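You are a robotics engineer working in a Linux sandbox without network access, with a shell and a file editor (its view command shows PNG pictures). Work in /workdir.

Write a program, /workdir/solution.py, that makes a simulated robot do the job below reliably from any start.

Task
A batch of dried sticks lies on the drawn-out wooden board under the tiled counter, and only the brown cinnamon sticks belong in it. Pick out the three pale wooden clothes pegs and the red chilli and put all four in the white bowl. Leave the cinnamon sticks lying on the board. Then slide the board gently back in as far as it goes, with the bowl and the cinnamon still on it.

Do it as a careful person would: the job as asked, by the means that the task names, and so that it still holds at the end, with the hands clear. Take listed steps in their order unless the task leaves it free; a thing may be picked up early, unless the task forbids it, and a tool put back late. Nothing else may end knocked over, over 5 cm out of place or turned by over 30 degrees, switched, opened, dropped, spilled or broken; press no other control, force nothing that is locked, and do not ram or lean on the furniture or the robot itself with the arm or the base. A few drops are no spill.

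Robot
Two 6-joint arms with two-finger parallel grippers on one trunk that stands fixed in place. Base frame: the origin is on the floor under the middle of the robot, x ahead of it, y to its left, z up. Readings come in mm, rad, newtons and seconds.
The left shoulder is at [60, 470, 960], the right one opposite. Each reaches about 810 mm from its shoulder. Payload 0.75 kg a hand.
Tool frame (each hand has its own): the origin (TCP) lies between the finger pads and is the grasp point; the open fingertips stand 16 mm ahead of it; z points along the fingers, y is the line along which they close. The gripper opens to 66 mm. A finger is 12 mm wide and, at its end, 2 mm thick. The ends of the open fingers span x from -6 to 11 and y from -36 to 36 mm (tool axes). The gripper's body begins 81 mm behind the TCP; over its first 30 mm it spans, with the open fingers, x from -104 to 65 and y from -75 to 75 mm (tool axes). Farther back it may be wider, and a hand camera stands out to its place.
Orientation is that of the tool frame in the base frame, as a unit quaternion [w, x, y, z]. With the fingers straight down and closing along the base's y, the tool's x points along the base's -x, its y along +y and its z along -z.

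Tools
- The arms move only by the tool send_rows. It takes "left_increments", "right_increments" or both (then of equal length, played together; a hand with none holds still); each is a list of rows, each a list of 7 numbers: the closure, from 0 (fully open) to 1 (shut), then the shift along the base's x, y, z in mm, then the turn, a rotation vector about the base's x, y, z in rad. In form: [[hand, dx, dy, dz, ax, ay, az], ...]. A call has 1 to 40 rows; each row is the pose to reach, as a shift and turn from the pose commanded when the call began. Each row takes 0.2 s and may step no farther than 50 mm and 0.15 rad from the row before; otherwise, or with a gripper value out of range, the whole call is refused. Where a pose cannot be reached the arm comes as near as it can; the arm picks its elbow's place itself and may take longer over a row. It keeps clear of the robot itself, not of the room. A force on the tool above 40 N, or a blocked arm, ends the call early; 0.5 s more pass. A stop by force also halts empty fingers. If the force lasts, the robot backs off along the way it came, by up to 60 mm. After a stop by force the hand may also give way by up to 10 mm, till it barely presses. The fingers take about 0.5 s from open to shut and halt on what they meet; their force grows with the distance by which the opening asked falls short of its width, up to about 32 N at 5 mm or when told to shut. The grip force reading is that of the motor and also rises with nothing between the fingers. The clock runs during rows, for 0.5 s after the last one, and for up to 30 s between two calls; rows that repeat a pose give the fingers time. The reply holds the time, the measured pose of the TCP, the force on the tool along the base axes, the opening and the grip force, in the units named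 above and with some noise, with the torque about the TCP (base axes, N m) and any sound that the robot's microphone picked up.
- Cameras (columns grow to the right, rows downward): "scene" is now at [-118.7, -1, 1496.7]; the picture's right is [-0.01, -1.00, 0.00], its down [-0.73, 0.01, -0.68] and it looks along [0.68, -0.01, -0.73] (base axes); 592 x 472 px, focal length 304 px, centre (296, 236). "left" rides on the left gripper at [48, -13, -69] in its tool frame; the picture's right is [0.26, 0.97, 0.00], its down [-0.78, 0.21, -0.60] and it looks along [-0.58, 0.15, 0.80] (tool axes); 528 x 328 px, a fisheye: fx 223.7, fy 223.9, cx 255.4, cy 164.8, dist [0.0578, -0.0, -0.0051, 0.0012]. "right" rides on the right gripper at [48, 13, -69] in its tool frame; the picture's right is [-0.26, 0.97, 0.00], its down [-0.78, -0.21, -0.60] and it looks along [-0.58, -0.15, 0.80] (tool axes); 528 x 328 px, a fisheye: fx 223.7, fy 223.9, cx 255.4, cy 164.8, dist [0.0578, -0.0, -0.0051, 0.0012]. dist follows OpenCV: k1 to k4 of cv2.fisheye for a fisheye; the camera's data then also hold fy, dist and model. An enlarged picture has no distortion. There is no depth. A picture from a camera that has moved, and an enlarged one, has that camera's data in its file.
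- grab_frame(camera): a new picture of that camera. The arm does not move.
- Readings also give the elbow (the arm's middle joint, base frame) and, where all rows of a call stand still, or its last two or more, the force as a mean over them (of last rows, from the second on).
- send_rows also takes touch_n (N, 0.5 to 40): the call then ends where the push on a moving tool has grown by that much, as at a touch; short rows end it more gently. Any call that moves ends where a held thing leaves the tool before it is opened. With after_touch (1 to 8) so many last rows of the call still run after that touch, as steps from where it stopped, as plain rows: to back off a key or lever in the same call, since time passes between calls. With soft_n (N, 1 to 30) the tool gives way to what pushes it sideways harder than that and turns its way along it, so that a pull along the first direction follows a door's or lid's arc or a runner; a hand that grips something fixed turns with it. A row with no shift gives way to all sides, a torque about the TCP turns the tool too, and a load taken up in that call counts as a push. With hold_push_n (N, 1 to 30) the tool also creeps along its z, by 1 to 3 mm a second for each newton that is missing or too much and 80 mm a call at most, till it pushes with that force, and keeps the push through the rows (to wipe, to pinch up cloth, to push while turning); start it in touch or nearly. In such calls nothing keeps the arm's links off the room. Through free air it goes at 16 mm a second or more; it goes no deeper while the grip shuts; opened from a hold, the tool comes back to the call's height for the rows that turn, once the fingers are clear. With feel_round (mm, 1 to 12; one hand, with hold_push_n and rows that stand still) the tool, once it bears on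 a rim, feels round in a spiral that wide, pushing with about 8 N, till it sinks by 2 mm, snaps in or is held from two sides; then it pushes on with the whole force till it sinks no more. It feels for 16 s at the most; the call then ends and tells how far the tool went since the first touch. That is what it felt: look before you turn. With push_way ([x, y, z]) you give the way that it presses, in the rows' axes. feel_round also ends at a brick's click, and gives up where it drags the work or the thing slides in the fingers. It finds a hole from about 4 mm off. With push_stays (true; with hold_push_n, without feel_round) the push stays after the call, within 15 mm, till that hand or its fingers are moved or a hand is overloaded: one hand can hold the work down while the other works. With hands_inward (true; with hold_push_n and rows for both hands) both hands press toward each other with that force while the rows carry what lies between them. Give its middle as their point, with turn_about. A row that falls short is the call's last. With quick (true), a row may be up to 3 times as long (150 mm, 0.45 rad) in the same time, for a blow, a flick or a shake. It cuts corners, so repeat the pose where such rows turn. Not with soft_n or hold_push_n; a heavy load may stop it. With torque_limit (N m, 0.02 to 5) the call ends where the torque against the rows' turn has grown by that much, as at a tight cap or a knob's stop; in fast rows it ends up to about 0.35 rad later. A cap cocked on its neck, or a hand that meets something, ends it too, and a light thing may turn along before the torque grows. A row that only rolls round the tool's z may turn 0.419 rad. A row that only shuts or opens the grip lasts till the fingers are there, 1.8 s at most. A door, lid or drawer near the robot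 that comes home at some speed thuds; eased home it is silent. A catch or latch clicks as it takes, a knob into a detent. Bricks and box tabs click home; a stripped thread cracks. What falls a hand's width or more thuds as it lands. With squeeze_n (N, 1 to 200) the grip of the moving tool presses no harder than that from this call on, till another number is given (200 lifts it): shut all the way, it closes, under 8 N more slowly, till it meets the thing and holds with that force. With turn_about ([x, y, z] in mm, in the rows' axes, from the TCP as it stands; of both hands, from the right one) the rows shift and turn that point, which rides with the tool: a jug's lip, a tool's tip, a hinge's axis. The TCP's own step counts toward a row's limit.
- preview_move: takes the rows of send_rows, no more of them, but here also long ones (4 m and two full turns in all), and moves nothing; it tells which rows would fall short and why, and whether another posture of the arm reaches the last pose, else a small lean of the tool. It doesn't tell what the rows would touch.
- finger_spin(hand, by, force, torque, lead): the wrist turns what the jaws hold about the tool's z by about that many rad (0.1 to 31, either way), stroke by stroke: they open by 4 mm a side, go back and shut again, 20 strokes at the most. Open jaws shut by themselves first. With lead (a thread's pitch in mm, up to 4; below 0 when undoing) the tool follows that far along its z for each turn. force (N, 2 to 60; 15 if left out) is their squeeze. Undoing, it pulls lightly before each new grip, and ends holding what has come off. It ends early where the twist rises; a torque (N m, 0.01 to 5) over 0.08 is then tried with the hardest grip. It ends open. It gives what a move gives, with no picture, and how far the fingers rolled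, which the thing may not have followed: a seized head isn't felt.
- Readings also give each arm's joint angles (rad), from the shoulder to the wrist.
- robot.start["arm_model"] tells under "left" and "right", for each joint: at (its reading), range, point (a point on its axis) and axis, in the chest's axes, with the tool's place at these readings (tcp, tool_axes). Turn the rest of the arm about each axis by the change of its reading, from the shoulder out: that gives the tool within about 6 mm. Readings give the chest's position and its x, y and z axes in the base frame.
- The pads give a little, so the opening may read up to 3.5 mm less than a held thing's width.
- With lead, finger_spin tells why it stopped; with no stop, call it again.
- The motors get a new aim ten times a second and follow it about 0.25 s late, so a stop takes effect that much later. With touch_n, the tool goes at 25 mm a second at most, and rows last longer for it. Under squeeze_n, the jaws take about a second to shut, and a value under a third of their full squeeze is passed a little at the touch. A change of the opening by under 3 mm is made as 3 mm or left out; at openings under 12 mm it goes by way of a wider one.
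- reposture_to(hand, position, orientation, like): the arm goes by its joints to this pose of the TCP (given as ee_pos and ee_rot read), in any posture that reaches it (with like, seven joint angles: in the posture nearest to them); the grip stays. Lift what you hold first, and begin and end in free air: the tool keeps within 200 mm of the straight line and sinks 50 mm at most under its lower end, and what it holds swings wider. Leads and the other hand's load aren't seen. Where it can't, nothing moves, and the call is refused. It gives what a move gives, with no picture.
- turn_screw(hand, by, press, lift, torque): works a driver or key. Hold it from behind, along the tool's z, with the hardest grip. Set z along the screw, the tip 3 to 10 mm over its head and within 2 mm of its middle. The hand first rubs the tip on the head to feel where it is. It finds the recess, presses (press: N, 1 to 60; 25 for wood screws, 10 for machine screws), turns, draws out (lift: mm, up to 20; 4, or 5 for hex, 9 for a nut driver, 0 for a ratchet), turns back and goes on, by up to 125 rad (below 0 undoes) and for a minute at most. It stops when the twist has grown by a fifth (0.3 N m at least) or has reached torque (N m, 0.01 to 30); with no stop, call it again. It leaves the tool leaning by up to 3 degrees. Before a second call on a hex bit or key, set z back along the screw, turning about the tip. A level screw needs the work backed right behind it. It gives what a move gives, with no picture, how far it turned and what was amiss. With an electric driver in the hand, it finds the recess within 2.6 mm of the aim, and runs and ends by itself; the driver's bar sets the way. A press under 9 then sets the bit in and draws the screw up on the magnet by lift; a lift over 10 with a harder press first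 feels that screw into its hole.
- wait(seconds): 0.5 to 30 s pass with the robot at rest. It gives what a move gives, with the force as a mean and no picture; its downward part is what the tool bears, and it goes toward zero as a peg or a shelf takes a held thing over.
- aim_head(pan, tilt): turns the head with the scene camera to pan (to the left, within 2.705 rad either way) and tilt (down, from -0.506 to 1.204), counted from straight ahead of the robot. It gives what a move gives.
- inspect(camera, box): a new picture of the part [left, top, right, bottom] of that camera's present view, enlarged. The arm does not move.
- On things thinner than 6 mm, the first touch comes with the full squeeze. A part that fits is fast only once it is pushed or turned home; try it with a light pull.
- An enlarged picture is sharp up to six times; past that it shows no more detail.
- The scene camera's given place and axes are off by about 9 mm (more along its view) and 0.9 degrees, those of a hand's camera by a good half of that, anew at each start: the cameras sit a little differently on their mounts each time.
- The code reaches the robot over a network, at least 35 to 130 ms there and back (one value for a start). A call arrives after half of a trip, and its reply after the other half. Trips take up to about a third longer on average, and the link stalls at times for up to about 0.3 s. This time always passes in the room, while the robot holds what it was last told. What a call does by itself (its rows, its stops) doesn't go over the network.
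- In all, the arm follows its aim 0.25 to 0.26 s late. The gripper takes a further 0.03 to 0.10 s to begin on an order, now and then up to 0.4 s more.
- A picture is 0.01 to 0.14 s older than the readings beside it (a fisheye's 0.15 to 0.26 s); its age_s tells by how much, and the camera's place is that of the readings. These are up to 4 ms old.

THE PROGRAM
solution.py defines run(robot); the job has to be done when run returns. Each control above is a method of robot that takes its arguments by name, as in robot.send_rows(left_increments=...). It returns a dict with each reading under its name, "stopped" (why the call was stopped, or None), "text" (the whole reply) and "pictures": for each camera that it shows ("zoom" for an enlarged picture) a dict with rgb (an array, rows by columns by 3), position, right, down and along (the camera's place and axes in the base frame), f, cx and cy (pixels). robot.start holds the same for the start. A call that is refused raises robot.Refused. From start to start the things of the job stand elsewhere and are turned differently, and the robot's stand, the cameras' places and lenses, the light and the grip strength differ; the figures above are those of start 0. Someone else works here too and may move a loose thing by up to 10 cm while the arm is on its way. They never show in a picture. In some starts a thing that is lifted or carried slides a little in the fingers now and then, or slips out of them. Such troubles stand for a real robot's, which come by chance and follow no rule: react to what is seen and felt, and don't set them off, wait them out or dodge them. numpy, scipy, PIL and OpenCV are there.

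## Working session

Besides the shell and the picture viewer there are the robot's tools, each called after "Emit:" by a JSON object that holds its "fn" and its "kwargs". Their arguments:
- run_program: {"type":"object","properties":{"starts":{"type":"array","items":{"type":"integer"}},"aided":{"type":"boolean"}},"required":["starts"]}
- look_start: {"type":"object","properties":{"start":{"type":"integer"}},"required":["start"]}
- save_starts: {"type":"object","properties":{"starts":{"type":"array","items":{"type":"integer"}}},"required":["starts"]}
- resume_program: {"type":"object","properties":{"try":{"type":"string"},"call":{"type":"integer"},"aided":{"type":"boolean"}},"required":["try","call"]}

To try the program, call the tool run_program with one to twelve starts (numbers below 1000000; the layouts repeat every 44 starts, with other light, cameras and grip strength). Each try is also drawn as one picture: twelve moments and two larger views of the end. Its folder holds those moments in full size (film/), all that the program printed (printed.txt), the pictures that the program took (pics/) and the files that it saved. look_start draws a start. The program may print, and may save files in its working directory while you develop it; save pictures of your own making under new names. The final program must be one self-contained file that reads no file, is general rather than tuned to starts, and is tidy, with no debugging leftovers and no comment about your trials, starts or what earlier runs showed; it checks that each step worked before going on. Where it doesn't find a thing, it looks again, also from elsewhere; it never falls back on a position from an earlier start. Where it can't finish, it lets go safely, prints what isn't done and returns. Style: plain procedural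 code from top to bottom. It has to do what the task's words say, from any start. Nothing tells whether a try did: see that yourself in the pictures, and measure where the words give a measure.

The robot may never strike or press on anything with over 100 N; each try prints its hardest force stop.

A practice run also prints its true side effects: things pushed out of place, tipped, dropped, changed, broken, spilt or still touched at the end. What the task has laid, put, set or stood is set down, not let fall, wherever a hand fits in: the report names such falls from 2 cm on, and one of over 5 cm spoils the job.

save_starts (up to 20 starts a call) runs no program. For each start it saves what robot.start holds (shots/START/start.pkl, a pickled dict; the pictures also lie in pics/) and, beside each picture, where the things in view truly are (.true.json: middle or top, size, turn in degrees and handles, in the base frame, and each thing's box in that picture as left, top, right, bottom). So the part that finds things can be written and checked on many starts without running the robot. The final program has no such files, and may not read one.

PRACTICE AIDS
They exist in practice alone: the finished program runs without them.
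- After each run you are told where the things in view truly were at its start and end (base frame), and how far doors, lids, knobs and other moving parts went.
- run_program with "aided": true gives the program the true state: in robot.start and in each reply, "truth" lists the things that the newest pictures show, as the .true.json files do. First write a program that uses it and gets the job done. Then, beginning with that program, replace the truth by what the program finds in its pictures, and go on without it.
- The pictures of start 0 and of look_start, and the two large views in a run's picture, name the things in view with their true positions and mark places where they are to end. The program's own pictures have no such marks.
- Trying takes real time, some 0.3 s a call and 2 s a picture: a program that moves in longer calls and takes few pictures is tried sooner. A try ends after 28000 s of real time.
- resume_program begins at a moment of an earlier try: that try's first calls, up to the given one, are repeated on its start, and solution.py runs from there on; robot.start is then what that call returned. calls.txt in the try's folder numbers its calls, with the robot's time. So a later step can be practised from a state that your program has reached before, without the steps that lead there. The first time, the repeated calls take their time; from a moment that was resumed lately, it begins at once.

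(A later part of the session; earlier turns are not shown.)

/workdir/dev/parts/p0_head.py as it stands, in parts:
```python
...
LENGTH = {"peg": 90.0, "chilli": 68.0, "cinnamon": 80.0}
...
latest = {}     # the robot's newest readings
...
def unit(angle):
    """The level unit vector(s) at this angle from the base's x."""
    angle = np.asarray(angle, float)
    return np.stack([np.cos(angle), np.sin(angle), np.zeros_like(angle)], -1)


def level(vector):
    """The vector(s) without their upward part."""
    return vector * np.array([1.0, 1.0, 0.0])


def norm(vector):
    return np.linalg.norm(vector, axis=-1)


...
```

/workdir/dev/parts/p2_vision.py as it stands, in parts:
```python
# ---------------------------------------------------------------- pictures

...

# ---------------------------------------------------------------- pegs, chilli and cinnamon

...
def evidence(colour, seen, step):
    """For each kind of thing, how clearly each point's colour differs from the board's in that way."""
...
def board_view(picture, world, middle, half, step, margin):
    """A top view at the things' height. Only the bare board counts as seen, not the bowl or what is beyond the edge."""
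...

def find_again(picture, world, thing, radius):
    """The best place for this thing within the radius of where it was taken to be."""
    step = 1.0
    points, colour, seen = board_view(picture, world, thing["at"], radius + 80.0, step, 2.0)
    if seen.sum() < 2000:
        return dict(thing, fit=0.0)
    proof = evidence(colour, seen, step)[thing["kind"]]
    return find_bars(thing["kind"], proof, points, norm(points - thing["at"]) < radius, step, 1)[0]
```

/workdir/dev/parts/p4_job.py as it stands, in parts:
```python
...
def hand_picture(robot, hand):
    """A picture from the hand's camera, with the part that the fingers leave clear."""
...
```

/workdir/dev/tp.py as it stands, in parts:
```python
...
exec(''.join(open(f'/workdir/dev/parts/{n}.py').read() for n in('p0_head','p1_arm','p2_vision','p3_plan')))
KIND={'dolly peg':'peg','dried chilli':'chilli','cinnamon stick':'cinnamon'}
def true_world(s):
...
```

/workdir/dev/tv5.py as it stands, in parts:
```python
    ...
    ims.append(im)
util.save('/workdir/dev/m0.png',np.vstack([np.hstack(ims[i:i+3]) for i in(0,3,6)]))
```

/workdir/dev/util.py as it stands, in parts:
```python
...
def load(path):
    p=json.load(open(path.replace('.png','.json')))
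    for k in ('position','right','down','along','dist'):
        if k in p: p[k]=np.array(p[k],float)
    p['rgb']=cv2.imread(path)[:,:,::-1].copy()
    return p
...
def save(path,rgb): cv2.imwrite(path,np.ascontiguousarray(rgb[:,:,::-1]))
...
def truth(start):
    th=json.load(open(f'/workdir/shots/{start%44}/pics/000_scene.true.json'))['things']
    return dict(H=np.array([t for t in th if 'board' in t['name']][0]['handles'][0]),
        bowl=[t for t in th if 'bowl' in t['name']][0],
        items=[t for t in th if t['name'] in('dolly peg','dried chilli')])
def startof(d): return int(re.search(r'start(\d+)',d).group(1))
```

View /workdir/dev/a.png

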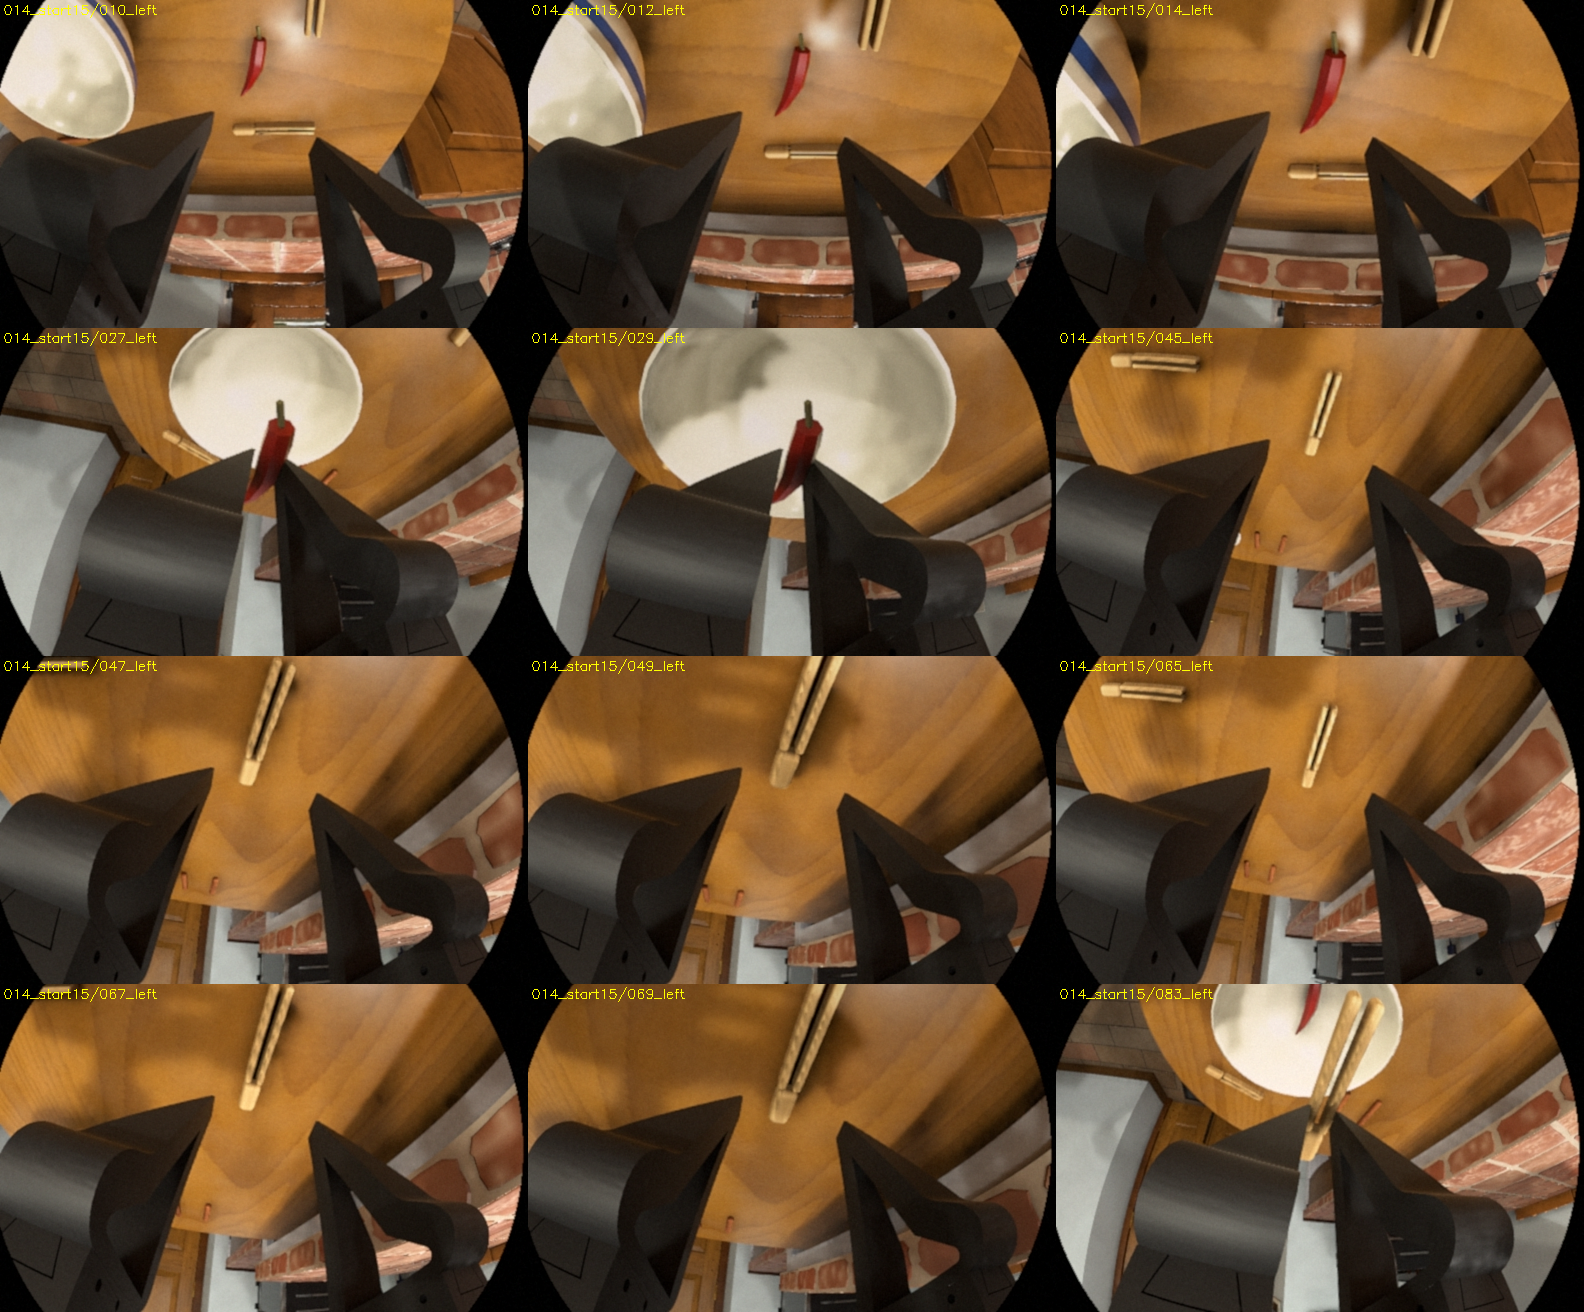

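```bash
cd /workdir/dev && cat > env.py <<'E'
import sys,time,pickle,json,glob,os; sys.path.insert(0,'/workdir/dev')
import util
exec(''.join(open(f).read() for f in sorted(glob.glob('/workdir/dev/parts/p[0-4]_*.py'))))
np.set_printoptions(precision=1, suppress=True, linewidth=200)
KIND={'dolly peg':'peg','dried chilli':'chilli','cinnamon stick':'cinnamon','soup bowl':'bowl'}
class Fake:
    def __init__(s,p,h): s.p=p; s.h=h
    def grab_frame(s,camera): return {'pictures':{s.h:s.p}}
def records(run,name):
    """yield (record, picture) for traced vision calls"""
    D=pickle.load(open(run+'/rec.pkl','rb'))
    files=[(f,json.load(open(f))) for f in sorted(glob.glob(run+'/pics/*.json')) if not f.endswith('true.json') and '/000_' not in f and not f.endswith('scene.json')]
    calls=sorted({r['call'] for r in D['rec']})
    files=files[1:]
    if len(files)!=len(calls): print('mismatch',run,len(files),len(calls))
    for r in D['rec']:
        if r['name']!=name: continue
        f=files[calls.index(r['call'])][0][:-5]+'.png'; p=util.load(f); h=f[:-4].split('_')[-1]
        if h!='zoom':
            latest.update(r['latest']); p=hand_picture(Fake(p,h),h)
        else: p['position']=r['args'][0]['position']
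        r['hand']=h; r['file']=f
        yield r,p
def true_near(r,kind,at):
    c=[t for t in r['truth'] if KIND.get(t['name'])==kind]
    return min(c,key=lambda t:norm(level(np.array(t['centre'])-at))) if c else None
E
cat > tv6.py <<'E'
exec(open('/workdir/dev/env.py').read())
ims=[]
for r,p in records(sys.argv[1],'find_again'):
    _,w,t,rad=r['args']; pts,col,seen=board_view(p,w,t['at'],100,1.0,2.0); pr=evidence(col,seen,1.0)[t['kind']]
    a=np.clip(np.exp(col)*(.5+.5*seen[...,None]),0,255).astype(np.uint8).copy(); b=np.dstack([pr*255]*3).astype(np.uint8)
    s=find_again(p,w,t,rad); tr=true_near(r,t['kind'],s['at'])
    for th,c in((s,(0,255,0)),)+(((dict(at=np.array(tr['centre']),yaw=np.radians(tr['yaw'])),(0,0,255)),) if tr else ()):
        for k in(-1,1): cv2.circle(a,tuple((th['at']+k*unit(th['yaw'])*LENGTH[t['kind']]/2-pts[0,0])[:2].round().astype(int).tolist()),2,c,-1)
    cv2.putText(a,f"{r['call']} {s['fit']:.2f}",(3,14),0,.5,(255,255,255),1)
    ims.append(np.vstack([a,b]))
ims=ims[:24]; ims+=[ims[0]*0]*(-len(ims)%8)
util.save('/workdir/dev/m0.png',np.vstack([np.hstack(ims[i:i+8]) for i in range(0,len(ims),8)]))
E
python3 tv6.py /workdir/runs/014_start15
```

```text
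(no output)
```

View /workdir/dev/m0.png

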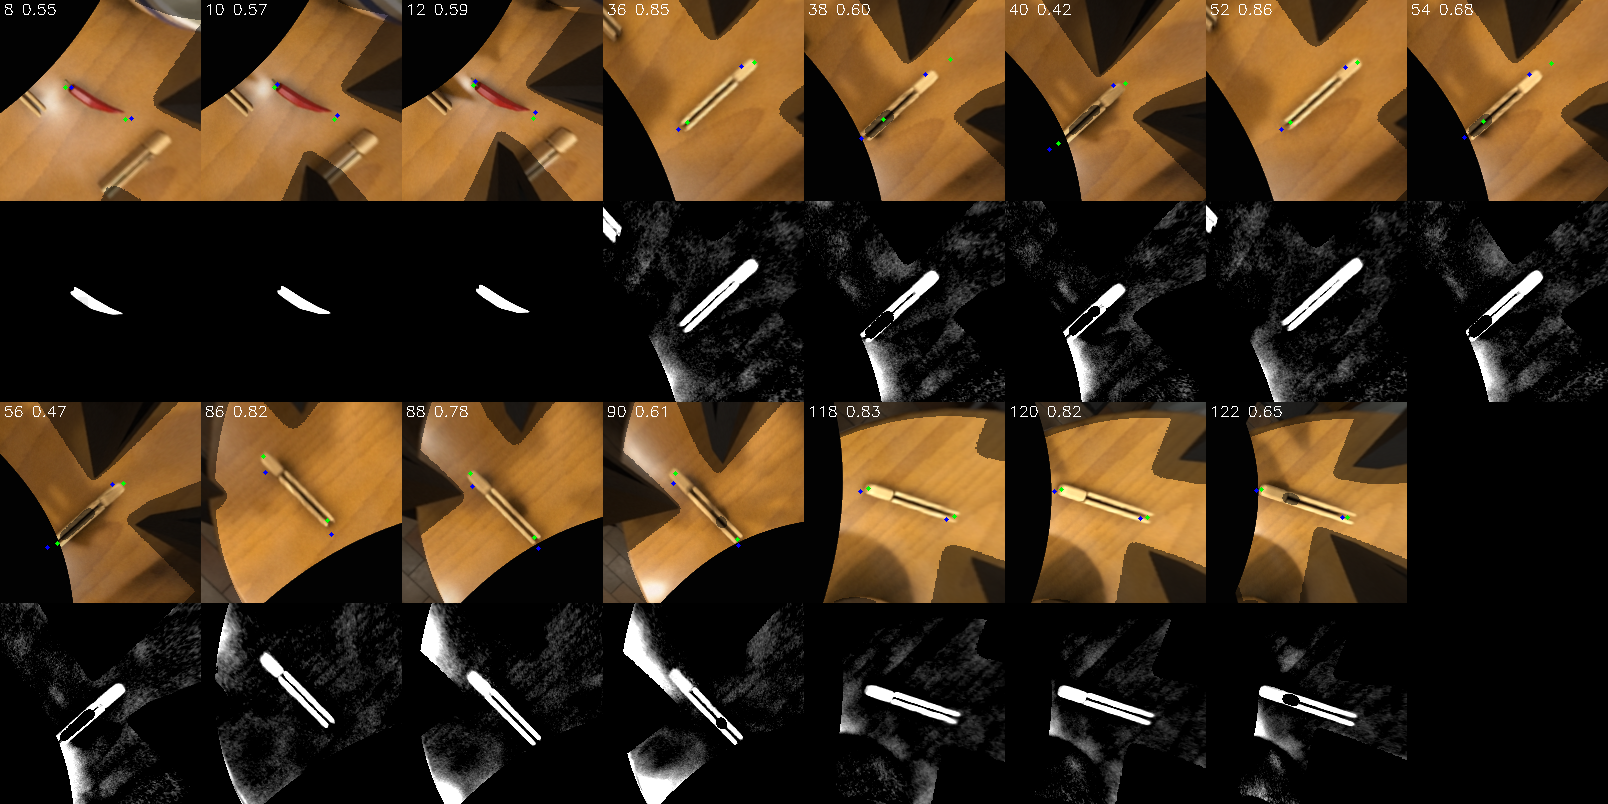

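```bash
cd /workdir; cat dev/parts/p0_head.py dev/parts/p1_arm.py
```

```text
"""Put the clothes pegs and the chilli in the bowl, then slide the board in.

Lengths are in mm and angles in rad. Places are in the robot's base frame.
"""
import cv2
import numpy as np
from scipy.optimize import minimize
from scipy.spatial.transform import Rotation

UP = np.array([0.0, 0.0, 1.0])

# The robot.
SHOULDER = {"left": np.array([60.0, 470.0, 960.0]), "right": np.array([60.0, -470.0, 960.0])}
UPPER_ARM, FOREARM, HAND = 305.9, 300.1, 200.0
LOWEST_UPPER_ARM = 1.419    # from the vertical
FINGERTIP = 16.0            # ahead of the TCP
FULL_OPENING = 66.0

# The furniture: a board with straight sides and a half-elliptic nose, under a counter.
BOARD_TOP, BOARD_THICKNESS = 800.0, 28.0
BOARD_HALF_WIDTH, BOARD_NOSE = 314.0, 262.0
RAIL_BOTTOM, COUNTER_TOP = 831.0, 892.0

# The things. The bowl's outside is given as (radius, height) from its foot to its rim.
BOWL_PROFILE = np.array([(34.0, 800.0), (54.0, 816.0), (66.0, 838.0), (74.0, 861.0)])
RIM_RADIUS, RIM_HEIGHT = BOWL_PROFILE[-1]
LENGTH = {"peg": 90.0, "chilli": 68.0, "cinnamon": 80.0}
THICKNESS = 12.0
WANTED = {"peg": 3, "chilli": 1}
SQUEEZE = {"peg": 20.0, "chilli": 6.0}      # N
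PILE = (8.0, 20.0, 30.0, 34.0)              # over the bowl's foot, with none to three things in it

# The hand's ways.
CLEAR_HEIGHT = RIM_HEIGHT + 45.0            # fingertips pass over everything on the board
FAR_HEIGHT, NEAR_HEIGHT = 105.0, 30.0       # over a pose, where the hand's camera looks
RELEASE_OPENING, RIM_OPENING = 24.0, 34.0
PUSH_RUN_UP = 45.0

latest = {}     # the robot's newest readings
closure = {}    # what each gripper was last told


def unit(angle):
    """The level unit vector(s) at this angle from the base's x."""
    angle = np.asarray(angle, float)
    return np.stack([np.cos(angle), np.sin(angle), np.zeros_like(angle)], -1)


def level(vector):
    """The vector(s) without their upward part."""
    return vector * np.array([1.0, 1.0, 0.0])


def norm(vector):
    return np.linalg.norm(vector, axis=-1)


def bearing(vector):
    return np.arctan2(vector[..., 1], vector[..., 0])


def grid(*axes):
    """Every combination of the given values, as one flat array for each axis."""
    return [a.ravel() for a in np.meshgrid(*[np.asarray(a, float) for a in axes], indexing="ij")]


# ---------------------------------------------------------------- the arms

def attitude(heading, pitch, roll=0.0):
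    """Fingers down, then pitched toward the heading and rolled to the left of it."""
    angles = np.stack(np.broadcast_arrays(heading, roll, np.pi - pitch), -1)
    return Rotation.from_euler("ZXY", angles).as_matrix()


def solve_joints(hand, position, rotation):
    """Joint angles for the pose(s), and the slack (about in mm) before the nearest limit of the arm."""
    wrist = position - HAND * rotation[..., 2] - SHOULDER[hand]
    span, waist = norm(wrist), bearing(wrist)
    slope = np.arctan2(norm(level(wrist)), wrist[..., 2])
    upper = slope - np.arccos(np.minimum((UPPER_ARM ** 2 + span ** 2 - FOREARM ** 2) / (2 * UPPER_ARM * span), 1.0))
    fore = slope + np.arccos(np.minimum((FOREARM ** 2 + span ** 2 - UPPER_ARM ** 2) / (2 * FOREARM * span), 1.0))
    turn = np.swapaxes(Rotation.from_euler("ZY", np.stack([waist, fore], -1)).as_matrix(), -1, -2) @ rotation
    twist = np.arctan2(turn[..., 1, 2], turn[..., 0, 2])
    bend = np.arccos(np.clip(turn[..., 2, 2], -1.0, 1.0))
    spin = np.arctan2(turn[..., 2, 1], -turn[..., 2, 0])
    slack = np.min([UPPER_ARM + FOREARM - 4.0 - span, 250.0 * (LOWEST_UPPER_ARM - upper), 100.0 * (bend - 0.2),
                    100.0 * (2.2 - bend), 60.0 * (2.0 - np.abs(twist)), 60.0 * (3.0 - np.abs(spin))], 0)
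    return np.stack([waist, upper, fore, twist, bend, spin], -1), slack


def forward(hand, joints):
    """The TCP's positions and rotations for an array of joint angles."""
    upper = Rotation.from_euler("ZY", joints[:, [0, 1]])
    fore = Rotation.from_euler("ZY", joints[:, [0, 2]])
    tool = fore * Rotation.from_euler("ZYZ", joints[:, 3:])
    return SHOULDER[hand] + UPPER_ARM * upper.apply(UP) + FOREARM * fore.apply(UP) + HAND * tool.apply(UP), tool.as_matrix()


def gripper_points(opening):
    """Points on the two fingers, and on the body with its cameras, in the tool frame."""
    behind, x, y, side = grid(np.arange(0, 92, 7), (-1, 0, 1), (0, 1), (-1, 1))
    fingers = np.stack([x * np.minimum(6 + 0.42 * behind, 30),
                        side * (opening / 2 + y * np.minimum(2 + 0.45 * behind, 25)), FINGERTIP - behind], -1)
    rail = grid((-30, 30), np.linspace(-75, 75, 7), (-81, -111))
    cameras = grid((-104, -70, 45, 65), (-25, 0, 25), (-75, -111))
    return fingers, np.vstack([np.stack(rail, -1), np.stack(cameras, -1)])


def carried(points, position, rotation):
    """Tool frame points as they lie at the pose(s)."""
    return position[..., None, :] + points @ np.swapaxes(rotation, -1, -2)


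def pose(hand):
    w, x, y, z = latest[f"{hand}_ee_rot"]
    return np.array(latest[f"{hand}_ee_pos"], float), Rotation.from_quat([x, y, z, w]).as_matrix()


def turn_between(start, end):
    """The rotation vector(s) that take one attitude to the other."""
    return Rotation.from_matrix(end @ np.swapaxes(start, -1, -2)).as_rotvec()


def send(robot, hand, steps, **options):
    """Play shifts and turns with the hand's present closure. Tells whether they ran to their end."""
    rows = [[closure[hand], *map(float, step)] for step in steps]
    latest.update(robot.send_rows(**{f"{hand}_increments": rows}, **options))
    return latest["stopped"] is None


def follow(robot, hand, positions, rotations):
    """Go through these poses, a row each, and come to rest."""
    position, rotation = pose(hand)
    positions, rotations = np.vstack([positions, positions[-1:]]), np.vstack([rotations, rotations[-1:]])
    for first in range(0, len(positions), 22):
        part = slice(first, first + 22)
        if not send(robot, hand, np.hstack([positions[part] - position, turn_between(rotation, rotations[part])])):
            return False
        position, rotation = positions[part][-1], rotations[part][-1]
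    return True


def glide(robot, hand, position, rotation, step=15.0):
    """Move in a straight line, by at most `step` a row."""
    start, facing = pose(hand)
    turn = turn_between(facing, rotation)
    count = int(np.ceil(max(norm(position - start) / step, norm(turn) / 0.08, 1.0)))
    shares = np.arange(1, count + 1)[:, None] / count
    return follow(robot, hand, start + shares * (position - start), Rotation.from_rotvec(shares * turn).as_matrix() @ facing)


def swing(robot, hand, position, rotation, step=30.0):
    """Move joint by joint, which keeps within the arm's limits, and never dip on the way."""
    start, facing = pose(hand)
    shares = np.linspace(0.0, 1.0, 400)[:, None]
    joints = (1 - shares) * solve_joints(hand, start, facing)[0] + shares * solve_joints(hand, position, rotation)[0]
    positions, rotations = forward(hand, joints)
    positions[:, 2] = np.maximum(positions[:, 2], np.linspace(start[2], position[2], 400))
    effort = np.cumsum(np.maximum(norm(np.diff(positions, axis=0)) / step, norm(turn_between(rotations[:-1], rotations[1:])) / 0.1))
    rows = 1 + np.searchsorted(effort, np.linspace(0.0, effort[-1], int(effort[-1]) + 2)[1:])
    return follow(robot, hand, positions[rows], rotations[rows])


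def settle(robot, hand, position, rotation, tolerance=3.0):
    """Correct what the soft joints leave short of the pose. Tells whether the hand got near it."""
    for _ in range(6):
        now, facing = pose(hand)
        if norm(position - now) < tolerance and norm(turn_between(facing, rotation)) < 0.05:
            break
        if not glide(robot, hand, position, rotation):
            return False
    return norm(position - pose(hand)[0]) < tolerance + 10.0


def open_to(robot, hand, opening):
    closure[hand] = float(np.clip(1.0 - opening / FULL_OPENING, 0.0, 1.0))
    send(robot, hand, np.zeros((3, 6)))


def shut(robot, hand, force):
    """Close the fingers with this force. Gives the opening at which they stop."""
    closure[hand] = 1.0
    send(robot, hand, np.zeros((7, 6)), squeeze_n=force)
    return latest[f"{hand}_opening"]


def lower(robot, hand, position, rotation):
    """Sink in short steps to the position, or till the hand bears lightly on something."""
    pressed = 0.0
    for _ in range(30):
        height = pose(hand)[0][2]
        if height < position[2] + 1.0 or pressed > 9.0:
            break
        drop = min(max(0.5 * (height - position[2]), 4.0), 12.0)
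        if not glide(robot, hand, level(position) + (height - drop) * UP, rotation, step=6.0):
            break
        sunk = height - pose(hand)[0][2]
        pressed = pressed + drop - sunk if sunk < 0.3 * drop else 0.0
    if pressed > 9.0:
        send(robot, hand, [[0.0, 0.0, pressed, 0.0, 0.0, 0.0]])
    return pose(hand)[0][2] - position[2]


def rise(robot, hand, height):
    """Bring the fingertips up to this height, and a little back toward the shoulder."""
    position, rotation = pose(hand)
    climb = height - (position + FINGERTIP * rotation[:, 2])[2]
    back = level(SHOULDER[hand] - position)
    return climb < 0 or glide(robot, hand, position + climb * (UP + 0.2 * back / norm(back)), rotation)


def park(robot, hand):
    """Take the hand up and out of the head camera's view of the board."""
    place = SHOULDER[hand] + np.array([190.0, -30.0 * np.sign(SHOULDER[hand][1]), 150.0])
    for _ in range(3):
        if norm(pose(hand)[0] - place) < 40.0:
            return
        rise(robot, hand, CLEAR_HEIGHT)
        swing(robot, hand, place, attitude(0.0, 0.0), step=40.0)
```

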